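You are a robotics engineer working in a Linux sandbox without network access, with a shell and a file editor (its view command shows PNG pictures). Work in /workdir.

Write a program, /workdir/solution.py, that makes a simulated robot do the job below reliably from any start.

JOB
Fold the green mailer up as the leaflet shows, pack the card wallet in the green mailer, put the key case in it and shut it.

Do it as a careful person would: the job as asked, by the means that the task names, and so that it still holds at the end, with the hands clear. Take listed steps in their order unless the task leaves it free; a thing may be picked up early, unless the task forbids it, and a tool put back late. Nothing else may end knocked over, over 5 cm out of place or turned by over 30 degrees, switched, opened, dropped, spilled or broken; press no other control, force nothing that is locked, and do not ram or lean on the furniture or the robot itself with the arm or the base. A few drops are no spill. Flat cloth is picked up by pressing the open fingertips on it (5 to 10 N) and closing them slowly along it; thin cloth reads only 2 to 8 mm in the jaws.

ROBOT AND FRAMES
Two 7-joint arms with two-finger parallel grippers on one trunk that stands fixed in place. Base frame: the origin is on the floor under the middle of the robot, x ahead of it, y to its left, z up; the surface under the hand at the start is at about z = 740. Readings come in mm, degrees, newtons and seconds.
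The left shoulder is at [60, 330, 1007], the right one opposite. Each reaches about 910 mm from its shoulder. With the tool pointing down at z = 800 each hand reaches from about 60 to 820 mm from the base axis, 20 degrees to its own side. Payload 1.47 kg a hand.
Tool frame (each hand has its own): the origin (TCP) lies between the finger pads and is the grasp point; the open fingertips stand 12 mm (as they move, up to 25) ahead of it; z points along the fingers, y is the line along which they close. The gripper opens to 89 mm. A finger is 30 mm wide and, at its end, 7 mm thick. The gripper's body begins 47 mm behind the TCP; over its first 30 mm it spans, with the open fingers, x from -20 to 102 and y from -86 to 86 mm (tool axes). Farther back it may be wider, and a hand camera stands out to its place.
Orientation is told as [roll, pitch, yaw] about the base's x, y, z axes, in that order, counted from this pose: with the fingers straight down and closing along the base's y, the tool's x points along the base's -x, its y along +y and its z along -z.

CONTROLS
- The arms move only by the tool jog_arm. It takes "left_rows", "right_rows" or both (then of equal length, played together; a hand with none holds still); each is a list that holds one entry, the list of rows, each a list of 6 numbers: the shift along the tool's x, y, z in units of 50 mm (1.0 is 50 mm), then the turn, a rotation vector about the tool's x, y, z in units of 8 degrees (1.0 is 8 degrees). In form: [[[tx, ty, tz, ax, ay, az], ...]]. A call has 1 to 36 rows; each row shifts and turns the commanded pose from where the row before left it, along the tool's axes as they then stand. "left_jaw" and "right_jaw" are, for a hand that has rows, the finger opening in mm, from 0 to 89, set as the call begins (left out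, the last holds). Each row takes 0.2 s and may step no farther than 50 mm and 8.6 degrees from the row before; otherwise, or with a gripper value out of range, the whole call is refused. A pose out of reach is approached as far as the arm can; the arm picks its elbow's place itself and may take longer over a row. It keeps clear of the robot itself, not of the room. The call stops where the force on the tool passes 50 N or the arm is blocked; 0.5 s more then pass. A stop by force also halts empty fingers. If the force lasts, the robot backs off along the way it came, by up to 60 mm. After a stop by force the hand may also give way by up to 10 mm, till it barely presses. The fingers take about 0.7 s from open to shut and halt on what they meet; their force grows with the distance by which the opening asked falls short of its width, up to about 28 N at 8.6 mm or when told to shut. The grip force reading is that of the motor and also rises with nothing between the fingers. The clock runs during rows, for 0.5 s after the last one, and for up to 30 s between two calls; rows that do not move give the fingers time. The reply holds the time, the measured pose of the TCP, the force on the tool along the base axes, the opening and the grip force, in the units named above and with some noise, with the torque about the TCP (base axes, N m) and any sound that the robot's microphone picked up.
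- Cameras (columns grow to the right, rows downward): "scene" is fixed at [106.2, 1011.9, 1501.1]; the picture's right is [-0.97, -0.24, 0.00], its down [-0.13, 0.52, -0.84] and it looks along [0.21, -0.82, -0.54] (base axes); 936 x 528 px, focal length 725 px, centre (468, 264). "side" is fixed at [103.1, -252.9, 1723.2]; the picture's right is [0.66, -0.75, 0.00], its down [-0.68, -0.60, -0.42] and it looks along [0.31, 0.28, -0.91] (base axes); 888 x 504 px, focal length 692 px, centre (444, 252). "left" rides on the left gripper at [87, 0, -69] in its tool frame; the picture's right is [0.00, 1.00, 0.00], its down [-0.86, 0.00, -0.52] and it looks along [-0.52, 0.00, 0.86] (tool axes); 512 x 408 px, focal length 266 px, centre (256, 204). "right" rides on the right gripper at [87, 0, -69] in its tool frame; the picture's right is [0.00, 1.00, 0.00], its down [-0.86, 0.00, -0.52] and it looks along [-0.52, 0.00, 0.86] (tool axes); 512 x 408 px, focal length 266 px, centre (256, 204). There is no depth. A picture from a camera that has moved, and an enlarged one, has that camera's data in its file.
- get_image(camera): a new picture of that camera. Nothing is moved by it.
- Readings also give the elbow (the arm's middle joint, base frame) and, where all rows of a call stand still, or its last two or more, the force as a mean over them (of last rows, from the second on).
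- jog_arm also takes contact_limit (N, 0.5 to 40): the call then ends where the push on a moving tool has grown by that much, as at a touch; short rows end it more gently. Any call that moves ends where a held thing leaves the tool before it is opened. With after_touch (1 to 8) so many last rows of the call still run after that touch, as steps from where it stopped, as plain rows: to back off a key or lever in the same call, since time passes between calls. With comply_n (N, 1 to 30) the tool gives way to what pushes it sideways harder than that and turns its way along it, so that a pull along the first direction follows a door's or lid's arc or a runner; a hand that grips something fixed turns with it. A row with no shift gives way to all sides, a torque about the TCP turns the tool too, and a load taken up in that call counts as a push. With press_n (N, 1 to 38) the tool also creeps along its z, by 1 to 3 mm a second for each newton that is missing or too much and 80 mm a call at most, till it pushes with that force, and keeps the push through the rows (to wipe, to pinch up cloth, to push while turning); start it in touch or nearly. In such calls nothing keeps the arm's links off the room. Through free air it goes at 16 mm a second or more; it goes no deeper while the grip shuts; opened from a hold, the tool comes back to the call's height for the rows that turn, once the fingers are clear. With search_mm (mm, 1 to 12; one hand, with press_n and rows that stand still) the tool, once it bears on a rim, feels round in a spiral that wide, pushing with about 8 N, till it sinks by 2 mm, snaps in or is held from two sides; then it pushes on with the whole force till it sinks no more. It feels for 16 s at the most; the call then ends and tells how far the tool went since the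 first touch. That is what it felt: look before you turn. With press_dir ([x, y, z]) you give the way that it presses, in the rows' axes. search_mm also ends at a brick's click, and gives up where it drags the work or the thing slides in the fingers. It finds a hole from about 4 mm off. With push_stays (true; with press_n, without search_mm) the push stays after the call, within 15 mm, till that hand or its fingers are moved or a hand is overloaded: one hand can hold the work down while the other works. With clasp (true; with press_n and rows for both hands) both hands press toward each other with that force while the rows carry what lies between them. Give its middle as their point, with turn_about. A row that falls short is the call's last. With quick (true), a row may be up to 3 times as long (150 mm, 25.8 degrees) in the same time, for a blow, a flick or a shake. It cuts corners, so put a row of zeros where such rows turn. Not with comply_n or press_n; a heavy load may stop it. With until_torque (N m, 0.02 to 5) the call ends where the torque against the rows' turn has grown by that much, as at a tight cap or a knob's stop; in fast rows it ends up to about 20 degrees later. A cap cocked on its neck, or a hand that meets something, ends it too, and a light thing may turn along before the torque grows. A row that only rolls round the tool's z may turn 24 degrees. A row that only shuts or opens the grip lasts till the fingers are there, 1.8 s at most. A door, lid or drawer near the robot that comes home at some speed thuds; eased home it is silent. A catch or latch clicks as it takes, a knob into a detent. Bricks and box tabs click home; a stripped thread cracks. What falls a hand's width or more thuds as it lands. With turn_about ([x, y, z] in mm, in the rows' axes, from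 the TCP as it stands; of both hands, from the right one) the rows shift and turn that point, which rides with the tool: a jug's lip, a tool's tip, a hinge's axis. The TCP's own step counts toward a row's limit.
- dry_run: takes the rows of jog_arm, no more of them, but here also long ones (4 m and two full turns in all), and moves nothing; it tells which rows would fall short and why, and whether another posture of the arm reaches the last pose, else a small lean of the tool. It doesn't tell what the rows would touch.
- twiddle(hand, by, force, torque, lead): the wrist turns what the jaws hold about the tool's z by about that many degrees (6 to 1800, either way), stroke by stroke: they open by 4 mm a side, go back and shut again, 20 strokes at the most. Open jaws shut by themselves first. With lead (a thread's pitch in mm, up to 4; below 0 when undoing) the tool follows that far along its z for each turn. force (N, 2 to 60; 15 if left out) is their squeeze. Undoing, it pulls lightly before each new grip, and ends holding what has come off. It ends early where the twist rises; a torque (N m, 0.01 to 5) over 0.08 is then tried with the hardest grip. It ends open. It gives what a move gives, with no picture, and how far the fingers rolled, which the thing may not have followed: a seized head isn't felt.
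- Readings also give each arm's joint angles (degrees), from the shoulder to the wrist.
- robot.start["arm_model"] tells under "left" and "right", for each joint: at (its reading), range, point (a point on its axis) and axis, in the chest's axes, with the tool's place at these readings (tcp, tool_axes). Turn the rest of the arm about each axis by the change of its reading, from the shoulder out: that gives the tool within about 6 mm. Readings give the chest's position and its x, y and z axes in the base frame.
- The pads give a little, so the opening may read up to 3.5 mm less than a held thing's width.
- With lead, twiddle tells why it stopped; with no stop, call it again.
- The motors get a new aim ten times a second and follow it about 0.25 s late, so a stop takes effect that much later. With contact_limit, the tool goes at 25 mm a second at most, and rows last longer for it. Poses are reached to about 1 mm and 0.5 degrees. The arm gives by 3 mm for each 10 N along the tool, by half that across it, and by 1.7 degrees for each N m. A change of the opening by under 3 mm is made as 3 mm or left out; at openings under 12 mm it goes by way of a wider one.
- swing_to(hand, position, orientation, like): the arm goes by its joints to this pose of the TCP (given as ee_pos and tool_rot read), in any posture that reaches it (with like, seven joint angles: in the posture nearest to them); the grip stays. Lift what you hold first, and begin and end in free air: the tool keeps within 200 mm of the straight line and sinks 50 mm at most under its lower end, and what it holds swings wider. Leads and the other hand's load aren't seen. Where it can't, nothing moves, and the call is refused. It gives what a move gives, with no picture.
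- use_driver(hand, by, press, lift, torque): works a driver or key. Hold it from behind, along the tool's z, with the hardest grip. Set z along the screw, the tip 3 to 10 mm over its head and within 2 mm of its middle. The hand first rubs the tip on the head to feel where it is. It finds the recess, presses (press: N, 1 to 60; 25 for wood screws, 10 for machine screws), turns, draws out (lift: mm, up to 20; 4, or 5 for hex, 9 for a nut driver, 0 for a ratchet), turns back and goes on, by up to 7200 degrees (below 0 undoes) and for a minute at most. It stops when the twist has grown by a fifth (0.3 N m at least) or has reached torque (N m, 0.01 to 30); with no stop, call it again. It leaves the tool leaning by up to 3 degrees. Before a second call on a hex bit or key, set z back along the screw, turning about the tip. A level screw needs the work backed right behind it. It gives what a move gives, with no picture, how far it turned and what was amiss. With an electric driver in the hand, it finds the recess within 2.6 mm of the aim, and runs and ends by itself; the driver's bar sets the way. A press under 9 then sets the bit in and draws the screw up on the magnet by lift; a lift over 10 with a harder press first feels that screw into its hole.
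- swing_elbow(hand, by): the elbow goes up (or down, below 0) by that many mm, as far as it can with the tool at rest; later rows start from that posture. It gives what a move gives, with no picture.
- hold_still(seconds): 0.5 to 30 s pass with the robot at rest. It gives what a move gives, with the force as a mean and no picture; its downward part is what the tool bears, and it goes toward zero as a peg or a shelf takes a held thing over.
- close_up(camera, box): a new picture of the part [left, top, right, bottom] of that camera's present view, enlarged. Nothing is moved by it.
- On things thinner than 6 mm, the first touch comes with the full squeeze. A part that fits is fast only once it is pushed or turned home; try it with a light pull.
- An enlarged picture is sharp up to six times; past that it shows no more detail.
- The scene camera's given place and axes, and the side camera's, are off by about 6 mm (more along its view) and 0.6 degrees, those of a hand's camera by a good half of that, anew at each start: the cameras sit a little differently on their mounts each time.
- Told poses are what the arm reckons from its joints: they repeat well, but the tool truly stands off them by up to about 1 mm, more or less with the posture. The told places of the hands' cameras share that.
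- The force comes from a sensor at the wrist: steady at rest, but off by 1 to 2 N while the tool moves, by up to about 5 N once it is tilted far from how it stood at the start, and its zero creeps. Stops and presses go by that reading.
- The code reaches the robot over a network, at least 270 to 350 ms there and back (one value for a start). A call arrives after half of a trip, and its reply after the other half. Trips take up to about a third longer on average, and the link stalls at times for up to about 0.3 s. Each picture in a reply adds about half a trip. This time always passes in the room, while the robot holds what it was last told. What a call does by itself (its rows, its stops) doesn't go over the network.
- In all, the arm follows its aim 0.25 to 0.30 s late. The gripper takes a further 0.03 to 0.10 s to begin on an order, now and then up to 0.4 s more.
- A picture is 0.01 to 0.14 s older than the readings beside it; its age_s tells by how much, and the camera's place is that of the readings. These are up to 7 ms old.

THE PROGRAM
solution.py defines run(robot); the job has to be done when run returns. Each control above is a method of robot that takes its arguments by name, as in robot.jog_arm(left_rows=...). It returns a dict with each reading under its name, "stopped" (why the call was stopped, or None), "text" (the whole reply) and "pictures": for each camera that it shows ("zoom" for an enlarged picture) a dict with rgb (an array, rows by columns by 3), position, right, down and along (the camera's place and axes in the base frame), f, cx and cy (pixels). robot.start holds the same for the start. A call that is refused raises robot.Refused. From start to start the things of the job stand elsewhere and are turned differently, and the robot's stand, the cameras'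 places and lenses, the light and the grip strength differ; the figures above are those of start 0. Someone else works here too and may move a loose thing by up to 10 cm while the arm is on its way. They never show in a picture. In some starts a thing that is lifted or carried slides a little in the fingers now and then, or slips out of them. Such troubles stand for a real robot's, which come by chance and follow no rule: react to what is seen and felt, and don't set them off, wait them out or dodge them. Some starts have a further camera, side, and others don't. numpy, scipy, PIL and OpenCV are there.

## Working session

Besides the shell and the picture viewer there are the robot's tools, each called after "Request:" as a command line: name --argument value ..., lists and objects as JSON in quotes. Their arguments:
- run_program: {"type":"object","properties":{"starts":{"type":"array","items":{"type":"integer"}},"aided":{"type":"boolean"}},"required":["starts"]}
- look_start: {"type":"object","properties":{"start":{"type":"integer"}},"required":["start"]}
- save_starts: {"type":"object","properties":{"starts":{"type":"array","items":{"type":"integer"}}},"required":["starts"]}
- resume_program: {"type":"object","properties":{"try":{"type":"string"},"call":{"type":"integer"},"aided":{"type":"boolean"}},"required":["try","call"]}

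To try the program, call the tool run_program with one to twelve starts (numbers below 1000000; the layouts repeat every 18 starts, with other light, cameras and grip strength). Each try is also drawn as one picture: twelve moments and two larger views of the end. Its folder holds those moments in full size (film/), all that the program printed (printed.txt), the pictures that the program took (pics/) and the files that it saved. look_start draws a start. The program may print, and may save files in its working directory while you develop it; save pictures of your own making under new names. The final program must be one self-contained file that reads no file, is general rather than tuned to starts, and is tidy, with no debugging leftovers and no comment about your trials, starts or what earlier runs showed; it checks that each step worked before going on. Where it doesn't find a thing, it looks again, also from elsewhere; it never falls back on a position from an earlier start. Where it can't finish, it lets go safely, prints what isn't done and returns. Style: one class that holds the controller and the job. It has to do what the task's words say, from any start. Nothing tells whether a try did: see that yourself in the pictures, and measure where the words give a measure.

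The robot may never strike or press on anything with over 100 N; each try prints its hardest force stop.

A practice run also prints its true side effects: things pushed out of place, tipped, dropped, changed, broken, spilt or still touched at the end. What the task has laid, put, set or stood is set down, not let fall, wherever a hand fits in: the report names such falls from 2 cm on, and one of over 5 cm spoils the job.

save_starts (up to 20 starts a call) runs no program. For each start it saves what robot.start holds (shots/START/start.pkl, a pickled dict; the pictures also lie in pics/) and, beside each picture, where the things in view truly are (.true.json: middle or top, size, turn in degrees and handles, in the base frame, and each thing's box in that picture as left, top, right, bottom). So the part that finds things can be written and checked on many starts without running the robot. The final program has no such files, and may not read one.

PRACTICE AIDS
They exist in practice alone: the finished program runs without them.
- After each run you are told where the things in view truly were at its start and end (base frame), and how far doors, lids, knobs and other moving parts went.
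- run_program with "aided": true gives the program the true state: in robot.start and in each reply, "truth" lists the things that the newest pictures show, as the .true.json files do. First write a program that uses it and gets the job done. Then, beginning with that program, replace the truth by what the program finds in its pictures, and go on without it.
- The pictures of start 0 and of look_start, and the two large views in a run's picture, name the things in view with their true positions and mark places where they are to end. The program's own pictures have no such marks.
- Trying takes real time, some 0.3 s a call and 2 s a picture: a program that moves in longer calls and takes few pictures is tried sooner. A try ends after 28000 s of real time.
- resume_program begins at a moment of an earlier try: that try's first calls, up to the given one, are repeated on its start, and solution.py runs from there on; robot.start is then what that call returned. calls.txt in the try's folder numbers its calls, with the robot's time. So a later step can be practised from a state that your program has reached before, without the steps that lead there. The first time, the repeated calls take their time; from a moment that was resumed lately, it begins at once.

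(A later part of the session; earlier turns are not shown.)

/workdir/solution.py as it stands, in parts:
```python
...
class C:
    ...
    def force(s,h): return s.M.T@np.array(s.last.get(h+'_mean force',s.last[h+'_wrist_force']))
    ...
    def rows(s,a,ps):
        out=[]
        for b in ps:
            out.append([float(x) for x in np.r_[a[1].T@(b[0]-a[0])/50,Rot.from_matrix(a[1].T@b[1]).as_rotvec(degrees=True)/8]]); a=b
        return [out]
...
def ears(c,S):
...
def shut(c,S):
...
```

View /tmp/a.png

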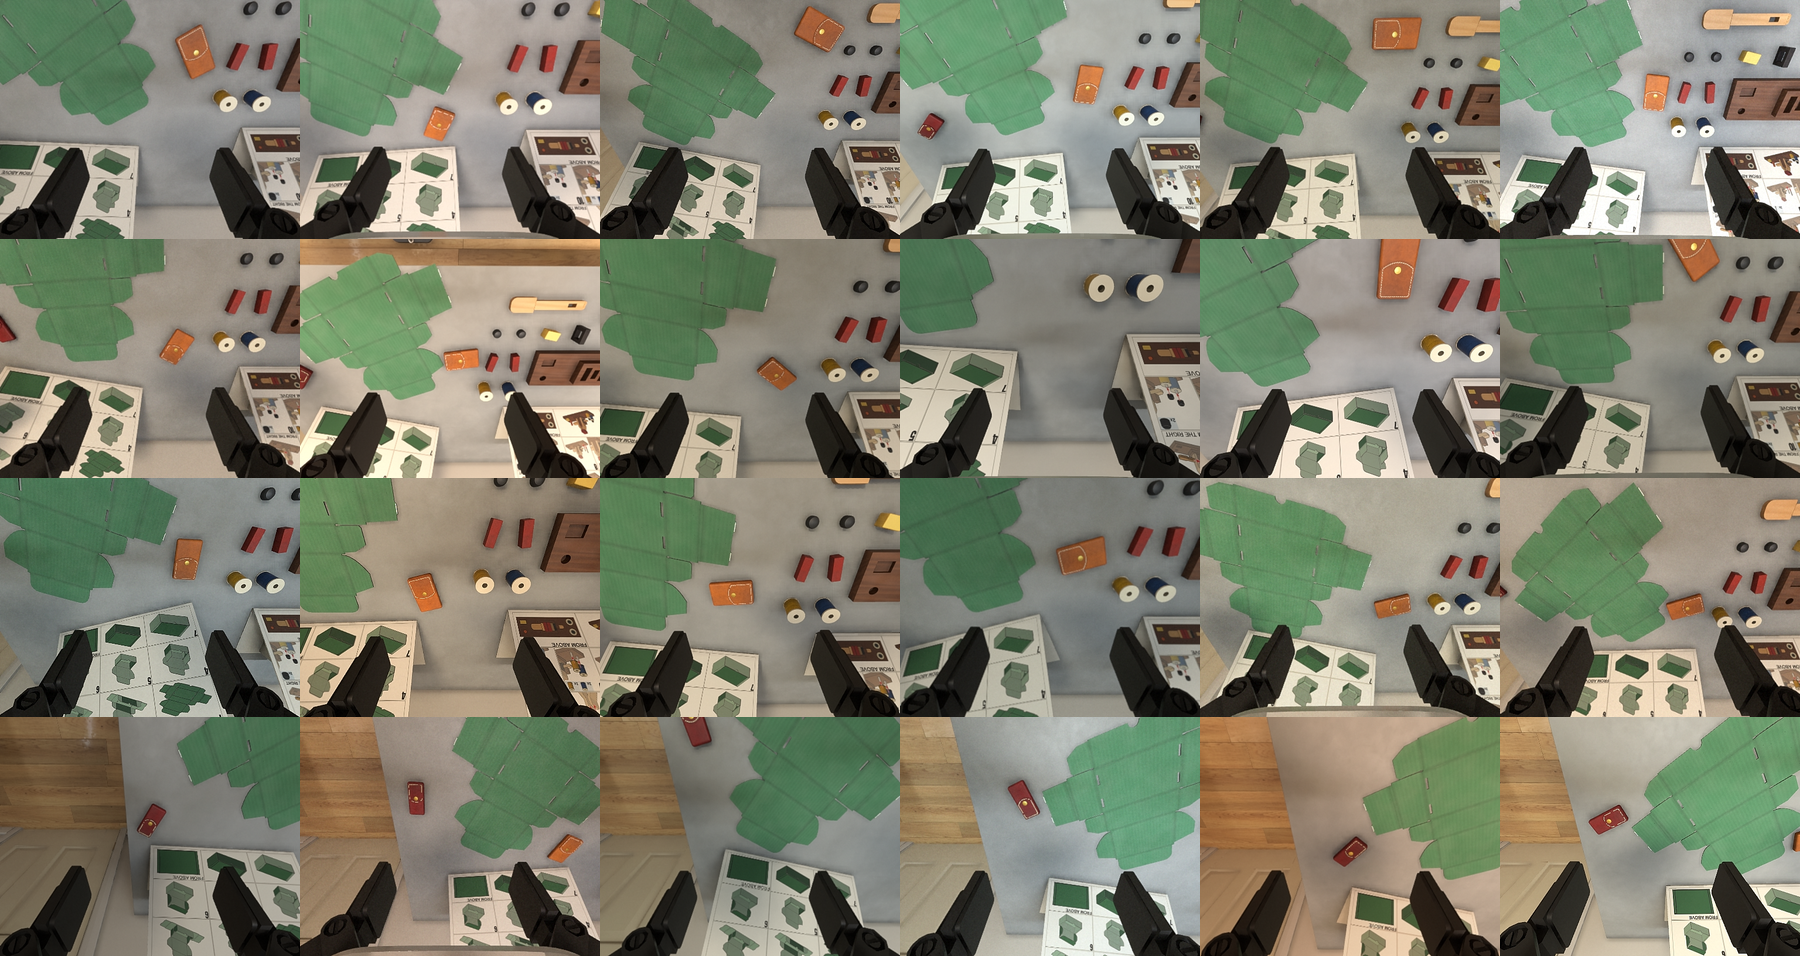

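```bash
cd /workdir
cat > job.py <<'E'
"""Folds the green mailer, packs the card wallet and the key case in it and shuts it.

Creased card springs back, so every panel is bent well past its place and held there while the
other hand holds the mailer.  After each stroke both hand cameras look, and a hinged model of the
mailer is fitted to the pictures: that tells where it lies and whether the stroke worked.

Mailer axes (mm): origin on the table under the middle of the base, u toward the lid, v to the
left, z up.  Strokes are written for the left side and mirrored for the right one.
"""
import re

import cv2
import numpy as np
from scipy.spatial.transform import Rotation

TABLE = 740.0
HIGH = 300.0                        # height over the table at which the hands swing
SKIN = 1.5                          # half the thickness of the card
HANDS = {1: "left", -1: "right"}
DOWN = np.diag([-1.0, 1.0, -1.0])   # the tool's axes at zero roll, pitch and yaw
UP = np.array([0.0, 0.0, 1.0])
# width, length and thickness; hue and its spread
ITEMS = {"card wallet": ((58, 96, 16), (22, 11)), "key case": ((42, 88, 16), (-4, 13))}


def vec(*parts):
    return np.array(parts, float)


def unit(a):
    return a / np.linalg.norm(a)


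def cos(degrees):
    return np.cos(np.radians(degrees))


def sin(degrees):
    return np.sin(np.radians(degrees))


def turn(axis, degrees):
    return Rotation.from_euler(axis, degrees, degrees=True).as_matrix()


def spin(vector):
    return Rotation.from_rotvec(vector).as_matrix()


def arc(a, b):
    """Rotation vector of the shortest turn from direction a to direction b."""
    axis = np.cross(a, b)
    size = np.linalg.norm(axis)
    return axis / max(size, 1e-9) * np.arctan2(size, a @ b)


def tool(lean_u=0, lean_v=0, heading=180):
    """Axes of a tool that points down, its top leaning toward u and v, its camera toward heading."""
    along = -vec(np.tan(np.radians(lean_u)), np.tan(np.radians(lean_v)), 1)
    return spin(arc(-UP, along)) @ turn("z", heading - 180) @ DOWN


def ahead(jaw):
    """How far the fingertips stand ahead of the TCP at this opening."""
    return np.interp(jaw, [0, 20, 40, 60, 75, 89], [24.3, 24.9, 24.1, 21.0, 16.9, 12.0])


def droop(axes, jaw=0):
    """How far the lowest corner of the fingertips lies under their middle."""
    return 15 * abs(axes[2, 0]) + (jaw / 2 + 5.3) * abs(axes[2, 1])


def corner(axes, normal):
    """Where the shut fingertips first meet a face with this normal, from their middle."""
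    return -axes[:, :2] @ (vec(15, 5.3) * np.tanh(normal @ axes[:, :2] / 0.15))


def above(pose, height):
    return pose[0] + height * UP, pose[1]


def blank():
    """The panels: parent, a point of the crease, its direction, and the outline on the flat blank."""
    def whole(half):
        return half + [(u, -v) for u, v in half[::-1]]

    panels = {
        "base": (None, None, None, whole([(54, 90.7), (-54, 90.7)])),
        "front": ("base", (-54, 0), (0, 1), whole(
            [(-54, 89), (-111, 89), (-111, 11.5), (-106, 10.3), (-101.5, 6), (-100, 0.1)])),
        "back": ("base", (54, 0), (0, -1), whole([(112.1, 89), (54, 89)])),
        "lid": ("back", (112.1, 0), (0, -1), whole([(216.8, 81), (112.1, 81)])),
        "tuck": ("lid", (216.8, 0), (0, -1), whole(
            [(270, 55), (268.5, 63), (264, 70), (257, 74.5), (249, 76), (216.8, 76)])),
    }
    ear = [(57, 87.2), (57, 135), (60, 139), (94, 139), (108, 113), (109.5, 87.2)]
    wing = [(115, 79.2), (116.5, 88), (122, 99), (131, 109), (145, 120), (163, 130), (194, 129.5), (211, 79.2)]
    for side in HANDS:
        for name, parent, outline in (
                ("front ear", "front", [(-u, v) for u, v in ear]),
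                ("back ear", "back", ear),
                ("wing", "lid", wing),
                ("outer", "base", [(-55.5, 90.7), (-55.5, 148.8), (55.5, 148.8), (55.5, 90.7)]),
                ("top", ("outer", side), [(-50.5, 148.8), (-50.5, 155.5), (50.5, 155.5), (50.5, 148.8)]),
                ("inner", ("top", side), [(-50.5, 155.5), (-47.5, 213), (47.5, 213), (50.5, 155.5)])):
            panels[name, side] = (parent, (0, side * outline[0][1]), (side, 0), [(u, side * v) for u, v in outline])
    return panels


PANELS = blank()


class MailerJob:
    """The controller and the job.  A stroke that goes wrong raises RuntimeError."""

    def __init__(self, robot):
        self.robot = robot
        self.now = robot.start
        self.aim = {hand: self.pose(hand) for hand in HANDS.values()}
        self.side = 1
        self.place = np.zeros(3)                                  # the mailer's x, y and heading
        self.angles = {name: 0.0 for name in PANELS if name != "base"}
        self.mounts = {hand: np.zeros(6) for hand in HANDS.values()}   # camera errors: shift, turn
        self.carrying = False
        self.looking = False
        self.heard = ""
        self.clicked = set()
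        self.packed = set()
        self.marks = self.edge_marks()

    # ------------------------------------------------------------------ frames

    @property
    def own(self):
        return HANDS[self.side]

    @property
    def other(self):
        return HANDS[-self.side]

    @property
    def axes(self):
        """The mailer's axes in the base frame, mirrored for work on the right side."""
        return turn("z", self.place[2]) * vec(1, self.side, 1)

    @property
    def origin(self):
        return vec(*self.place[:2], TABLE)

    @property
    def lid(self):
        """The lid's angle to the table: 90 upright, 180 shut."""
        return self.angles["back"] + self.angles["lid"]

    def at(self, point, axes, jaw=0, part=(0, 0)):
        """The TCP pose that puts the fingertips (or a part of them, in tool x and y) on a mailer point."""
        tcp = vec(*point) - axes @ vec(*part, ahead(jaw))
        return self.origin + self.axes @ tcp, self.axes @ axes * vec(1, self.side, 1)

    def pose(self, hand):
        return vec(*self.now[hand + "_ee_pos"]), turn("xyz", self.now[hand + "_tool_rot"]) @ DOWN

    def tip(self, hand):
        """Where the fingertips are, in mailer axes."""
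        point, axes = self.pose(hand)
        return (point + axes[:, 2] * ahead(self.now[hand + "_width"]) - self.origin) @ self.axes

    # ------------------------------------------------------------------ arm model

    def chain(self, hand, joints):
        """For rows of joint angles: the TCPs, the tools' axes, and the joints' points and axes."""
        model, chest = self.robot.start["arm_model"][hand], self.robot.start
        frame = np.tile(np.transpose(chest["chest axes"]), (len(joints), 1, 1))
        shift = np.tile(chest["chest position"], (len(joints), 1))
        points, axes = [], []
        for angle, point, axis in zip((joints - model["at"]).T, model["point"], model["axis"]):
            points.append(frame @ point + shift)
            axes.append(frame @ unit(vec(*axis)))
            frame = frame @ spin(np.outer(np.radians(angle), unit(vec(*axis))))
            shift = points[-1] - frame @ point
        return (frame @ model["tcp"] + shift, frame @ np.transpose(model["tool_axes"]),
                np.stack(points, 1), np.stack(axes, 1))

    def follow(self, hand, joints, pose, rounds, limits=None):
        """Moves rows of joint angles toward a pose by the least change, as the arm does."""
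        for _ in range(rounds):
            tcp, frame, points, axes = self.chain(hand, joints)
            twist = Rotation.from_matrix(pose[1] @ frame.transpose(0, 2, 1)).as_rotvec()
            miss = np.c_[(pose[0] - tcp) / 200, twist]
            lever = np.concatenate([np.cross(axes, tcp[:, None] - points) / 200, axes], 2)
            square = lever.transpose(0, 2, 1) @ lever + 1e-3 * np.eye(6)
            step = np.degrees(lever @ np.linalg.solve(square, miss[..., None]))[..., 0]
            joints = joints + step * 25 / np.abs(step).max(1, keepdims=True).clip(25)
            if limits is not None:
                joints[:, ::2] = (joints[:, ::2] + 180) % 360 - 180
                joints = joints.clip(*limits)
        return joints, np.abs(miss).max(1), points[:, 3]

    def posture(self, hand, poses):
        """The cost and the joint angles of the best posture in which to begin a run of poses."""
        low, high = np.transpose(self.robot.start["arm_model"][hand]["range"])
        seeds = np.random.default_rng(0).uniform(
            [-90, -60, -90, 60, -170, -60, -170], [90, 90, 90, 160, 170, 120, 170], (240, 7))
        joints, miss, _ = self.follow(hand, seeds, poses[0], 22, (low, high))
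        first = joints = joints[miss < 0.004]
        if not len(first):
            return np.inf, self.now[hand + "_joint angles"]
        outward = 1 if hand == "left" else -1
        worst = np.zeros((4, len(first)))
        for pose in poses[:1] + self.path(hand, poses[1:], 60, 15, poses[0]):
            before = joints
            joints, miss, elbow = self.follow(hand, joints, pose, 4)
            worst = np.maximum(worst, [16 - np.minimum(joints - low, high - joints).min(1),
                                       (miss - 0.006) * 1000,
                                       np.maximum(1050 - elbow[:, 2], 260 - outward * elbow[:, 1]) / 8,
                                       (np.abs(joints - before).max(1) - 40) * 0.3])
        cost = worst.sum(0) + 6 * (first[:, 5] < 0)
        travel = np.abs(first - self.now[hand + "_joint angles"]).max(1) + np.abs(first[:, 2])
        best = np.argmin(cost + 0.01 * travel)
        return cost[best], first[best]

    def give(self, hand, force):
        """How far the arm's springs let the fingertips give to a force."""
        tcp, frame, points, axes = (a[0] for a in self.chain(hand, np.array([self.now[hand + "_joint angles"]])))
        lever = np.cross(axes, tcp + frame[:, 2] * ahead(0) - points)
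        return (lever @ force / vec(115, 115, 77, 77, 77, 62, 62) / 1e4) @ lever + 0.12 * UP * force

    # ------------------------------------------------------------------ motion

    def line(self, hand, a, b, step, twist):
        """Poses from a to b.  A wide turn takes the way round that the wrist allows."""
        vector = Rotation.from_matrix(a[1].T @ b[1]).as_rotvec()
        length, angle = np.linalg.norm(b[0] - a[0]), np.degrees(np.linalg.norm(vector))
        if angle <= 30:
            count = int(max(length / step, angle / twist) + 0.999) or 1
            return [(a[0] + (b[0] - a[0]) * k / count, a[1] @ spin(vector * k / count)) for k in range(1, count + 1)]
        outward = 1 if hand == "left" else -1
        ends = []
        for point, axes in a, b:
            tilt = arc(-UP, axes[:, 2])
            level = spin(-tilt) @ axes @ DOWN
            wrist = point - 170 * axes[:, 2] - vec(60, 330 * outward, 0)
            least = outward * np.degrees(np.arctan2(wrist[1], wrist[0])) - 35
            yaw = outward * np.degrees(np.arctan2(level[1, 0], level[0, 0]))
            ends.append(np.r_[point, np.degrees(tilt), outward * ((yaw - least) % 360 + least)])
        count = int(max(length / step, 1.05 * np.linalg.norm((ends[1] - ends[0])[3:]) / twist)) + 1
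        return [(x[:3], spin(np.radians(x[3:6])) @ turn("z", x[6]) @ DOWN) for x in np.linspace(*ends, count + 1)[1:]]

    def path(self, hand, poses, step=30, twist=7.5, start=None):
        stops = [start or self.aim[hand], *poses]
        return [pose for a, b in zip(stops, poses) for pose in self.line(hand, a, b, step, twist)]

    def settle(self, *hands):
        for hand in hands or HANDS.values():
            self.aim[hand] = self.pose(hand)

    def play(self, paths, jaw=None, still=0, **options):
        """Runs the hands through their poses, one a row, and then lets them stand for some rows."""
        while still or any(paths.values()):
            count = max(map(len, paths.values())) + still
            paths = {hand: (poses + ([self.aim[hand]] + poses)[-1:] * count)[:count] for hand, poses in paths.items()}
            orders, done, still = {}, min(count, 36), 0
            for hand, poses in paths.items():
                orders[hand + "_rows"] = [[
                    [*map(float, (b[0] - a[0]) @ a[1] / 50),
                     *map(float, Rotation.from_matrix(a[1].T @ b[1]).as_rotvec(degrees=True) / 8)]
                    for a, b in zip([self.aim[hand]] + poses, poses[:done])]]
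                if jaw is not None:
                    orders[hand + "_jaw"] = float(jaw)
            self.now = self.robot.jog_arm(**orders, **options)
            self.heard += " ".join(re.findall(r"heard:.*", self.now["text"]))
            self.aim.update({hand: poses[done - 1] for hand, poses in paths.items()})
            why = self.now["stopped"] or ("out of reach" if "out of reach" in self.now["text"] else "")
            if why or options:
                self.settle(*paths)
            if "left the tool" in why and not self.carrying:      # card that only brushed the fingers
                row = int((re.findall(r"row (\d+)", why) or [1])[0]) - 1
                paths = {hand: self.path(hand, poses[row:], 50, 8.5) for hand, poses in paths.items()}
            elif why and "contact_limit" in options and "left the tool" not in why:
                return
            elif why:
                raise RuntimeError(why)
            else:
                paths = {hand: poses[done:] for hand, poses in paths.items()}

    def move(self, hand, *poses, step=30, **options):
        self.play({hand: self.path(hand, poses, step)}, **options)

    def grip(self, hand, jaw, still=4):
        self.play({hand: []}, jaw, still)
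        return self.now[hand + "_width"]

    def wait(self, seconds):
        self.now = self.robot.hold_still(seconds=seconds)

    def over(self, hand, pose, height=200, jaw=0):
        self.move(hand, above(pose, TABLE + height - pose[0][2]), step=40, jaw=jaw)

    def press(self, hand, poses, force, direction, still=0):
        """Runs through poses while pushing, and keeps the push."""
        way = [*map(float, direction @ self.aim[hand][1])]
        self.play({hand: poses}, still=still, press_n=float(force), press_dir=way, push_stays=True)

    def load(self, hand, force, slack):
        """Shifts the aim till the fingertips push with about this force (mailer axes)."""
        for attempt in range(2):
            missing = self.axes @ force + self.now.get(hand + "_mean force", self.now[hand + "_wrist_force"])
            if attempt and np.linalg.norm(missing) < slack:
                return
            shift = self.give(hand, missing)
            point, axes = self.aim[hand]
            self.move(hand, (point + shift * min(1, 16 / np.linalg.norm(shift)), axes), step=8, still=3)

    def pin(self, hand, pose, force=30, brace=(0, 0)):
        """Presses the mailer down with fingertips that just reach it at this pose."""
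        self.move(hand, above(pose, 8))
        self.move(hand, above(pose, -1), step=4)
        sag = self.give(hand, -UP)
        way = unit(sag / -sag[2] * vec(0.5, 0.5, 1) + 0.2 * self.axes @ vec(*brace, 0))
        point, axes = self.aim[hand]
        self.press(hand, [(point + way * force * 0.35 * k / 3, axes) for k in (1, 2, 3)], -force * way[2], way, 6)

    def on_card(self, u, v, axes, jaw=0):
        return self.at((u, v, 2 * SKIN + droop(axes, jaw)), axes, jaw)

    def hover(self, hand, pose):
        """A pose high over this one, on the hand's own side of the mailer and within easy reach."""
        outward = 1 if hand == "left" else -1
        y = self.place[1] + outward * max(outward * (pose[0][1] - self.place[1]), 160)
        point = vec(pose[0][0], y, TABLE + HIGH)
        reach = (point - 200 * pose[1][:, 2] - vec(60, 330 * outward, 0)) * vec(1, 1, 0)
        return point - unit(reach) * max(0, np.linalg.norm(reach) - 580), pose[1]

    def swing(self, hand, pose, joints=None):
        if joints is None:
            joints = self.posture(hand, [pose])[1]
        angles = Rotation.from_matrix(pose[1] @ DOWN).as_euler("xyz", degrees=True)
        self.now = self.robot.swing_to(hand=hand, position=[*map(float, pose[0])],
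                                       orientation=[*map(float, angles)], like=[*map(float, joints)])
        self.settle(hand)

    def prepare(self, plan, sides=None):
        """Swings the hands to postures that suit a stroke.  plan() gives its poses for each hand."""
        choices = []
        for self.side in sides or [self.side]:
            runs = {hand: [self.hover(hand, poses[0]), *poses] for hand, poses in plan().items()}
            starts = [(hand, poses[0], *self.posture(hand, poses)) for hand, poses in runs.items()]
            choices.append((sum(start[2] for start in starts) + 3 * len(choices), self.side, starts))
            if choices[0][0] < 3:
                break
        _, self.side, starts = min(choices, key=lambda choice: choice[0])
        self.looking = False
        for hand, pose, _, joints in starts:
            self.swing(hand, pose, joints)

    def withdraw(self):
        """Lets go, and takes the hands up and apart."""
        self.carrying = False
        for hand in HANDS.values():
            self.settle(hand)
            if self.tip(hand)[2] < 220 and 1.5 < self.now[hand + "_width"] < 20:
                self.grip(hand, 26)
        for _ in range(3):
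            low = [hand for hand in HANDS.values() if self.aim[hand][0][2] < TABLE + HIGH - 25]
            paths = {}
            for hand in low:
                point, axes = self.aim[hand]
                top = vec(*point[:2], max(point[2], TABLE + 240)), axes
                paths[hand] = self.path(hand, [top, self.hover(hand, top)], 40)
            try:
                self.play(paths)
            except RuntimeError as trouble:
                print("on the way up:", trouble)
            self.settle()

    # ------------------------------------------------------------------ seeing

    #VISION

    # ------------------------------------------------------------------ front and back wall

    def front_poses(self):
        return self.on_card(28, -30, tool(28, 15, 0)), lambda u, z: self.at((u, -30, z), tool())

    def start_front(self):
        self.prepare(lambda: {self.other: [self.front_poses()[1](*p) for p in ((-135, 0), (-10, 40))],
                              self.own: [self.front_poses()[0]]}, (1, -1))
        holder, pusher = self.front_poses()
        self.over(self.other, pusher(-136, 0), 80)
        self.over(self.own, holder)
        self.pin(self.own, holder, brace=(-1, 0))
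        return self.other, pusher

    def lift_front(self):
        """Nothing gets under flat card, so a finger presses on its edge and lifts it by friction."""
        hand, pusher = self.start_front()
        self.move(hand, *[pusher(u, z) for u, z in (
            (-136, 14), (-135, 8), (-135, 5), (-134, 3), (-134, 1), (-133, 0), (-131, -1), (-128, -1))], step=25)
        self.press(hand, [self.aim[hand]] * 10, 16, self.axes[:, 0])
        point, axes = self.aim[hand]
        angles = np.r_[np.zeros(5), np.linspace(1, 16, 14), np.linspace(19, 46, 12)]
        self.press(hand, [(point + self.axes @ vec(57 - 57 * cos(a), 0, 57 * sin(a)), axes) for a in angles],
                   16, self.axes[:, 0], 5)
        self.move(hand, pusher(-125, 62), pusher(-145, 60))

    def crease_front(self):
        hand, pusher = self.start_front()

        def behind(a):
            lag = np.interp(a, [15, 60, 100], [10, 12, 14])
            if a <= 90:
                return pusher(-54 - 57 * cos(a) - SKIN * sin(a) - lag, max(2, 57 * sin(a) - 14))
            return pusher(-54 - 45 * cos(a) - SKIN * sin(a) - lag, SKIN + 45 * sin(a) - SKIN * cos(a))

        def upon(a):
            return pusher(-59 - 57 * cos(a), SKIN + 57 * sin(a) - SKIN * cos(a))

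        self.move(hand, pusher(-140, 12), step=20)
        self.move(hand, pusher(-138, 2), behind(15), step=6)
        self.move(hand, *map(behind, np.linspace(18, 130, 30)), still=2)
        self.move(hand, upon(132), upon(140), upon(150), step=3, still=2)
        self.wait(12)
        self.move(hand, upon(140), upon(125), pusher(-45, 70), pusher(-75, 90), step=8)

    def start_back(self, plan, brace=(0, 0)):
        def holder():
            return self.on_card(10, 40, tool(-20, -25))

        self.prepare(lambda: {self.own: plan(), self.other: [holder()]}, self.free_sides)
        self.over(self.own, plan()[0], 80)
        self.over(self.other, holder())
        self.pin(self.other, holder(), 27, brace)

    def lift_lid(self):
        """Lifts the lid by friction, at the slanting front edge of a wing."""
        normal = vec(0.945, 0.327, 0)

        def beside(gap, z):
            return self.at(vec(202, 106, z) + gap * normal, tool(0, 0, 199))

        self.start_back(lambda: [beside(25, 0), above(beside(-15, 0), 70)], normal[:2])
        self.move(self.own, beside(22, 10), step=20)
        self.move(self.own, beside(20, -1.5), beside(12, -2), step=5, still=3)
        self.load(self.own, -10 * normal - 2 * UP, 2)
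        point, axes = self.aim[self.own]
        self.move(self.own, *[(point + self.axes @ vec(90 * cos(a) - 90, 0, 97 * sin(a)), axes)
                              for a in np.linspace(2, 44, 20)], still=2)
        self.move(self.own, beside(25, 70))

    def raise_back(self):
        """Pushes the lid up in the notch between wing and tuck flap; the back wall follows."""
        axes = tool(0, 40)

        def notch(back):
            lid = back + np.interp(back, [0, 10, 25, 45, 85], [15, 27, 33, 35, 31])
            return self.at((69 + 58 * cos(back) + 96 * cos(lid), 83, 58 * sin(back) + 96 * sin(lid) - 20), axes)

        self.start_back(lambda: [self.at((236, 100, 5), axes), notch(0), notch(76)], (0.945, 0.327))
        self.move(self.own, self.at((236, 100, 16), axes), step=20)
        self.move(self.own, self.at((236, 100, 5), axes), self.at((232, 83, 5), axes), notch(0), step=8, still=2)
        self.move(self.own, *map(notch, np.r_[np.linspace(1.5, 15, 10), np.linspace(18.5, 76, 20)]), still=2)
        self.move(self.own, notch(65), notch(55), self.at((190, 130, 130), axes), step=20)

    def sweep_back(self):
        """Sweeps lid and back wall forward over the base by the tuck flap's edge."""
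        def edge(a):
            radius, drop = (214, 20) if a <= 90 else (194, 0)
            return self.at((70.5 + radius * cos(a), -20, SKIN + radius * sin(a) - drop), tool(0, 15, 0))

        def holder():
            return self.on_card(0, -165, tool(0, -20, -90), 70)

        self.prepare(lambda: {self.own: [edge(40), edge(90), edge(150)], self.other: [holder()]}, self.free_sides)
        self.over(self.other, holder(), jaw=70)
        self.pin(self.other, holder())
        self.over(self.own, edge(40), 230)
        self.move(self.own, *map(edge, range(40, 151, 5)), step=20, still=2)
        self.wait(5)
        self.move(self.own, *map(edge, range(150, 69, -10)), step=35)

    def crease_back(self):
        """Bends the back wall far over.  The holding hand stops the lid, which so comes to lean back."""
        def wall(a):
            point = (54 + 48 * cos(a) + SKIN * sin(a), 10, SKIN + 48 * sin(a) - SKIN * cos(a))
            return self.at(point, tool(np.interp(a, [80, 130], [18, 25]), 15, 0), part=(-15, 0))

        def holder():
            return self.on_card(-20, 10, tool(-14, -10))

        self.prepare(lambda: {self.own: [wall(60), wall(150)], self.other: [holder()]}, self.free_sides)
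        self.over(self.other, holder())
        self.pin(self.other, holder())
        behind = self.at((147, 10, 42), tool(12, 15, 0))
        self.over(self.own, behind, 250)
        self.move(self.own, behind, step=25)
        self.move(self.own, *map(wall, range(65, 141, 5)), step=8, still=2)
        self.move(self.own, wall(150), wall(160), step=4, still=2)
        self.load(self.own, vec(-5, 0, -13), 1.2)
        self.wait(12)
        self.move(self.own, *map(wall, range(150, 69, -10)), step=12)
        self.move(self.own, self.at((170, 10, 50), tool(15, 15, 0)), self.at((175, 10, 240), tool(0, 0, 0)))

    # ------------------------------------------------------------------ ears and side walls

    def fold_ears(self):
        """Sweeps this side's ears far inward, low down so that their walls are not pulled over."""
        def ear(end, a):
            back = end > 0
            axes = tool(end * np.interp(a, [0, 40, 120], (6, -3, -7) if back else (10, 0, -6)),
                        np.interp(a, [60, 140], (42, 40) if back else (38, 30)), 182)
            radius = np.interp(a, [80, 100, 125, 150], (44, 22, 25, 38) if back else (44, 42, 42, 42))
            normal = vec(end * cos(a), sin(a), 0)
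            point = vec(end * (54 - radius * sin(a)), 87.2 + radius * cos(a), 0) + SKIN * normal - corner(axes, normal)
            return self.at((*point[:2], 8 + droop(axes)), axes)

        ends = [end for end, name in ((-1, "front ear"), (1, "back ear")) if self.angles[name, self.side] < 78]
        holder = self.on_card(-8, -35, tool(-4, -10, 248))
        self.prepare(lambda: {self.own: [ear(end, a) for end in ends for a in (-40, 150)], self.other: [holder]})
        self.over(self.other, holder)
        self.pin(self.other, holder)
        for end in ends:
            point, axes = ear(end, -40)
            out = self.axes @ vec(end / 2, 1, 0)
            self.over(self.own, (point + 35 * out, axes), 130)
            self.move(self.own, (point + 25 * out + 25 * UP, axes), (point + 10 * out, axes), (point, axes))
            self.move(self.own, *[ear(end, a) for a in range(-35, 156, 5)], still=2)
            self.wait(10)
            point, axes = self.aim[self.own]
            self.move(self.own, (point - 45 * axes[:, 2], axes), (point - 60 * axes[:, 2] + 60 * out, axes))

    def roll_side(self):
        """Raises the outer wall and rolls the inner one over the ears.  The other hand grips the
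        opposite side and lifts the mailer, so that a finger gets under the flat flap."""
        own, other = self.own, self.other

        def flap(outer, inner, radius, lean, jaw=0):
            top = np.interp(inner, [0, 25, 105, 180], [0, 13, 92, 90])
            point = vec(-8, 90.7, SKIN)
            for length, a in (58.1, 0), (6.7, top), (radius, inner), (SKIN, inner - 90):
                point += length * vec(0, cos(outer + a), sin(outer + a))
            return self.at(point, tool(-8, lean), jaw, (0, -jaw / 2 - (5.3 if inner < 80 else 0)))

        def holder(z):
            return self.at((1, -87.2, z), tool())

        def astride(jaw):
            return self.at((-8, 93.5 - jaw / 2, 14), tool(-8, 0), jaw)

        outside, under = (self.at((-8, v, 22), tool(-4, 45)) for v in (234, 200))
        self.prepare(lambda: {own: [outside, flap(45, 10, 35, 45), flap(90, 55, 23, 42, 48), astride(48)],
                              other: [holder(5)]})
        self.over(other, holder(20), jaw=44)
        self.move(other, holder(20))
        if self.angles["outer", -self.side] < 45:      # dragging the ears down squares their walls
            self.grip(other, 0, 5)
            self.move(other, holder(2), step=3, still=2)
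            self.move(other, holder(7), step=3)
            self.grip(other, 14)
        else:
            self.move(other, holder(7))
        if not 1.5 < self.grip(other, 0, 5) < 13:
            raise RuntimeError("the opposite side is not between the fingers")
        z = self.tip(other)[2]
        self.over(own, outside, 100)
        self.play({other: self.path(other, [holder(z + 38)], 8), own: self.path(own, [outside], 15)}, still=2)
        self.move(own, under, step=15, still=2)
        self.play({other: self.path(other, [holder(z - 1)], 5), own: self.path(own, [flap(16, 10, 38, 45)], 2)}, still=2)
        self.move(own, *[flap(a, 10, r, 45) for a, r in ((20, 36), (30, 36), (40, 36), (50, 36), (60, 32), (70, 27), (80, 22))],
                  step=10, still=2)
        self.move(own, flap(80, 10, 22, 45, 48), step=15, jaw=48, still=3)
        self.move(own, *[flap(90, *keys, 48) for keys in (
            (15, 22, 45), (35, 22, 45), (55, 23, 42), (75, 25, 36), (90, 27, 28), (105, 31, 18), (120, 38, 8), (130, 46, 2))],
            step=4, still=2)
        self.move(own, astride(48), step=6, still=2)
        for jaw in 38, 28, 19, 10, 0:
            self.move(own, astride(max(jaw, 12)), jaw=jaw, still=3)
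        self.grip(own, 24)
        self.grip(other, 24)
        point, axes = self.aim[own]
        self.move(own, (point - 70 * axes[:, 2], axes))

    def click_side(self):
        """Presses on the rolled wall, which drives its tabs into the slots."""
        def rim(z):
            return self.at((-8, 86.5, z), tool(-5, 0))

        self.prepare(lambda: {self.own: [rim(55)]})
        self.over(self.own, rim(70))
        self.move(self.own, rim(70))
        self.move(self.own, rim(63), rim(51), step=2, still=3)
        self.move(self.own, rim(70))
        if "click" in self.heard:
            self.clicked.add(self.side)

    # ------------------------------------------------------------------ packing

    def carry(self, name, spot, heading):
        """Takes an item by its long sides and sets it down on a spot (mailer axes), jaws toward heading."""
        width, _, thick = ITEMS[name][0]
        middle, yaw = self.find(name)
        self.side = 1 if (middle - self.origin) @ turn("z", self.place[2])[:, 1] > 0 else -1
        hand = self.own

        def grasp(flip):
            return middle + (ahead(width) - 1) * UP, tool(0, 0, yaw + flip)

        def route(flip, swap):
            axes = tool(0, 0, heading + swap)
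            u, v, _ = (middle - self.origin) @ self.axes
            aside = self.origin + self.axes @ vec(u, max(v, 215), 80 + ahead(width)), grasp(flip)[1]
            return [above(grasp(flip), 73), aside, self.at((spot[0], 215, 80), axes, width),
                    self.at((*spot[:2], 80), axes, width), self.at((*spot[:2], spot[2] + thick / 2 - 1), axes, width)]

        def cost(way):
            return self.posture(hand, [self.hover(hand, grasp(way[0])), grasp(way[0]), *route(*way)])[0] \
                + 2 * grasp(way[0])[1][0, 0] + 2 * (way[1] < 0)

        flip, swap = min([(a, b) for a in (90, -90) for b in (90, -90)], key=cost)
        self.prepare(lambda: {hand: [grasp(flip), *route(flip, swap)]})
        self.move(hand, above(grasp(flip), 190), above(grasp(flip), 70), step=40, jaw=width + 20, still=2)
        seen, seen_yaw = self.find(name, [hand])
        if np.linalg.norm(seen - middle) > 40:
            raise RuntimeError(f"the {name} has moved")
        middle, yaw = seen, yaw + (seen_yaw - yaw + 90) % 180 - 90
        self.move(hand, above(grasp(flip), 40))
        self.move(hand, above(grasp(flip), 10), grasp(flip), step=12, still=1)
        if abs(self.grip(hand, width - 14) - width + 3) > 6:
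            self.grip(hand, width + 20)
            raise RuntimeError(f"the {name} is not between the fingers")
        self.carrying = True
        self.move(hand, *route(flip, swap)[:3], step=22)
        self.glance(self.other)
        *_, top, bottom = route(flip, swap)
        self.move(hand, top, above(bottom, 22), step=15, still=2)
        self.move(hand, above(bottom, -3), step=2, contact_limit=3)
        self.carrying = False
        self.move(hand, above(self.aim[hand], 1), jaw=width + 6, still=3)
        self.move(hand, top, step=15)

    # ------------------------------------------------------------------ wings, tuck flap and lid

    def on_lid(self, lid, along, inward=0.0, v=0.0):
        """A point along the lid from its hinge and inward of it, when the lid stands at this angle."""
        return vec(56 + along * cos(lid) - inward * sin(lid), v, 59.6 + along * sin(lid) + inward * cos(lid))

    def on_wall(self):
        """Fingertips on the outer corner of the side wall, clear of lid and wing."""
        axes = tool(0, 15, 90)
        return self.at(vec(-20, 91.5, 61) + 10 * axes[:, 0], axes, 22)

    def steady(self):
        self.move(self.own, above(self.on_wall(), 150), jaw=22)
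        self.pin(self.own, self.on_wall(), 18)

    def fold_wing(self):
        """The other hand grips the lid upright, and a finger sweeps the wing round."""
        own, other, lean, start = self.own, self.other, tool(0, -8, -90), self.lid

        def pinch(along):
            return self.at(self.on_lid(90, along, 0, 14 - 0.14 * along), lean)

        def behind(lid):
            return self.at(self.on_lid(lid, 158) + vec(-32, -5, -24), lean, 70)

        def wing(a):
            axes, normal = tool(-4, 40), vec(cos(a), sin(a), 0)
            point = self.on_lid(90, 64, 40 * sin(a), 79.2 + 40 * cos(a))
            return self.at(point + SKIN * normal - corner(axes, normal), axes)

        self.prepare(lambda: {other: [behind(min(start, 90) - 8), pinch(100)], own: [self.on_wall(), wing(-30), wing(150)]})
        out = self.axes[:, 1]
        if start < 82:
            self.steady()
            self.move(other, above(behind(start - 8), 70), behind(start - 8), jaw=70)
            self.move(other, *map(behind, np.linspace(start, 103, 11)), behind(90), pinch(120), pinch(100), step=15)
        else:
            self.move(other, pinch(190), jaw=60)
            self.move(other, pinch(100), step=20, still=1)
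        if not 1.5 < self.grip(other, 0, 5) < 7:
            raise RuntimeError("the lid is not between the fingers")
        point, axes = wing(-40)
        if start < 82:
            self.move(own, above(self.aim[own], 15), self.at((-25, 150, 110), tool(0, 25, 110)))
        else:
            self.move(own, (point + 50 * out + 100 * UP, axes))
        self.move(own, (point + 45 * out, axes), (point, axes), jaw=0)
        self.move(own, *map(wing, [*range(-35, 101, 5), *range(105, 154, 4)]), still=2)
        self.wait(8)
        self.move(own, *map(wing, range(142, 49, -10)), step=20)
        point, axes = self.aim[own]
        self.move(own, (point + 40 * out, axes), (point + 60 * out + 100 * UP, axes))
        self.grip(other, 40, 3)
        self.move(other, pinch(190))

    def fold_tuck(self):
        """Rolls the tuck flap forward in the jaws.  It keeps enough spring to hold the lid shut."""
        lid, tuck = self.lid, self.angles["tuck"]

        def flap(lid, tuck, radius=19):
            point = self.on_lid(lid, 104.7 + radius * cos(tuck), radius * sin(tuck), -15)
            return self.at(point, turn("y", 90 - lid - tuck) @ tool(0, -15, -90))

        self.prepare(lambda: {self.other: [flap(lid, tuck, 90), flap(lid, tuck), flap(45, 45), flap(45, 108), flap(85, 64)],
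                              self.own: [self.on_wall()]}, (1, -1))
        hand = self.other
        self.steady()
        self.move(hand, flap(lid, tuck, 90), jaw=60)
        self.move(hand, flap(lid, tuck), step=20, still=1)
        if not 1.5 < self.grip(hand, 0, 5) < 7:
            raise RuntimeError("the tuck flap is not between the fingers")
        self.move(hand, *[flap(*keys) for keys in np.linspace((lid, tuck), (45, max(tuck, 45)), 10)], step=12)
        self.move(hand, *[flap(45, a) for a in np.linspace(max(tuck, 45), 108, 10)], still=2)
        self.wait(6)
        self.move(hand, *[flap(*keys) for keys in np.linspace((45, 108), (85, 64), 9)], step=12, still=2)
        self.grip(hand, 50)
        self.move(hand, flap(85, 64, 80))

    def shut_lid(self):
        """The open jaws take the corner of lid and tuck flap between them, fold it tight, lead the
        flap in behind the front wall and press the lid home."""
        def rear(lid, radius, pitch, jaw):
            point = self.on_lid(lid, 104.7 - radius, -SKIN, -15)
            return self.at(point, turn("y", -pitch) @ tool(0, 0, -90), jaw, (0, -jaw / 2))

        def vee(lid, tuck, radius):
            jaw = 2 * radius * cos(tuck / 2) + 2 * SKIN * sin(tuck / 2)
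            return rear(lid, radius, lid + tuck / 2 - 180, jaw), jaw

        start = min(self.lid, 135) - 12
        keys = [(a, *(np.interp(a, [66, 90, 110, 125, 135], k) for k in ([6, 15, 18, 20, 20], [0, 0, -5, -18, -25])), 85)
                for a in np.linspace(start, 135, 8)]
        self.prepare(lambda: {self.other: [rear(*keys[0]), rear(*keys[-1]), vee(154, 114, 37)[0], rear(180, 26, -8, 43)],
                              self.own: [self.on_wall()]}, (1, -1))
        hand = self.other
        self.steady()
        self.move(hand, above(rear(*keys[0]), 90), jaw=85)
        self.move(hand, rear(*keys[0]), step=20)
        self.move(hand, *[rear(*key) for key in keys[1:]], step=10, still=2)
        self.move(hand, rear(135, 20, -25, 74), jaw=74, still=2)
        for tuck, radius in (58, 41), (72, 41), (86, 40), (100, 39), (114, 37):
            pose, jaw = vee(135, tuck, radius)
            self.move(hand, pose, step=5, jaw=jaw, still=2)
        self.move(hand, *[vee(a, 114, 37)[0] for a in (140, 145, 150, 154)], step=5, still=2)
        self.move(hand, *[rear(*key, jaw) for key in (
            (157, 34, 20), (160, 32, 5), (165, 30, -5), (172, 28, -8), (180, 26, -8))], step=4, still=2)
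        home = self.aim[hand]
        self.move(hand, above(home, -4), step=2, still=3)
        self.wait(5)
        self.move(hand, above(home, 60), step=10)

    # ------------------------------------------------------------------ the job

    #JOB
E
```

```text
(no output)
```

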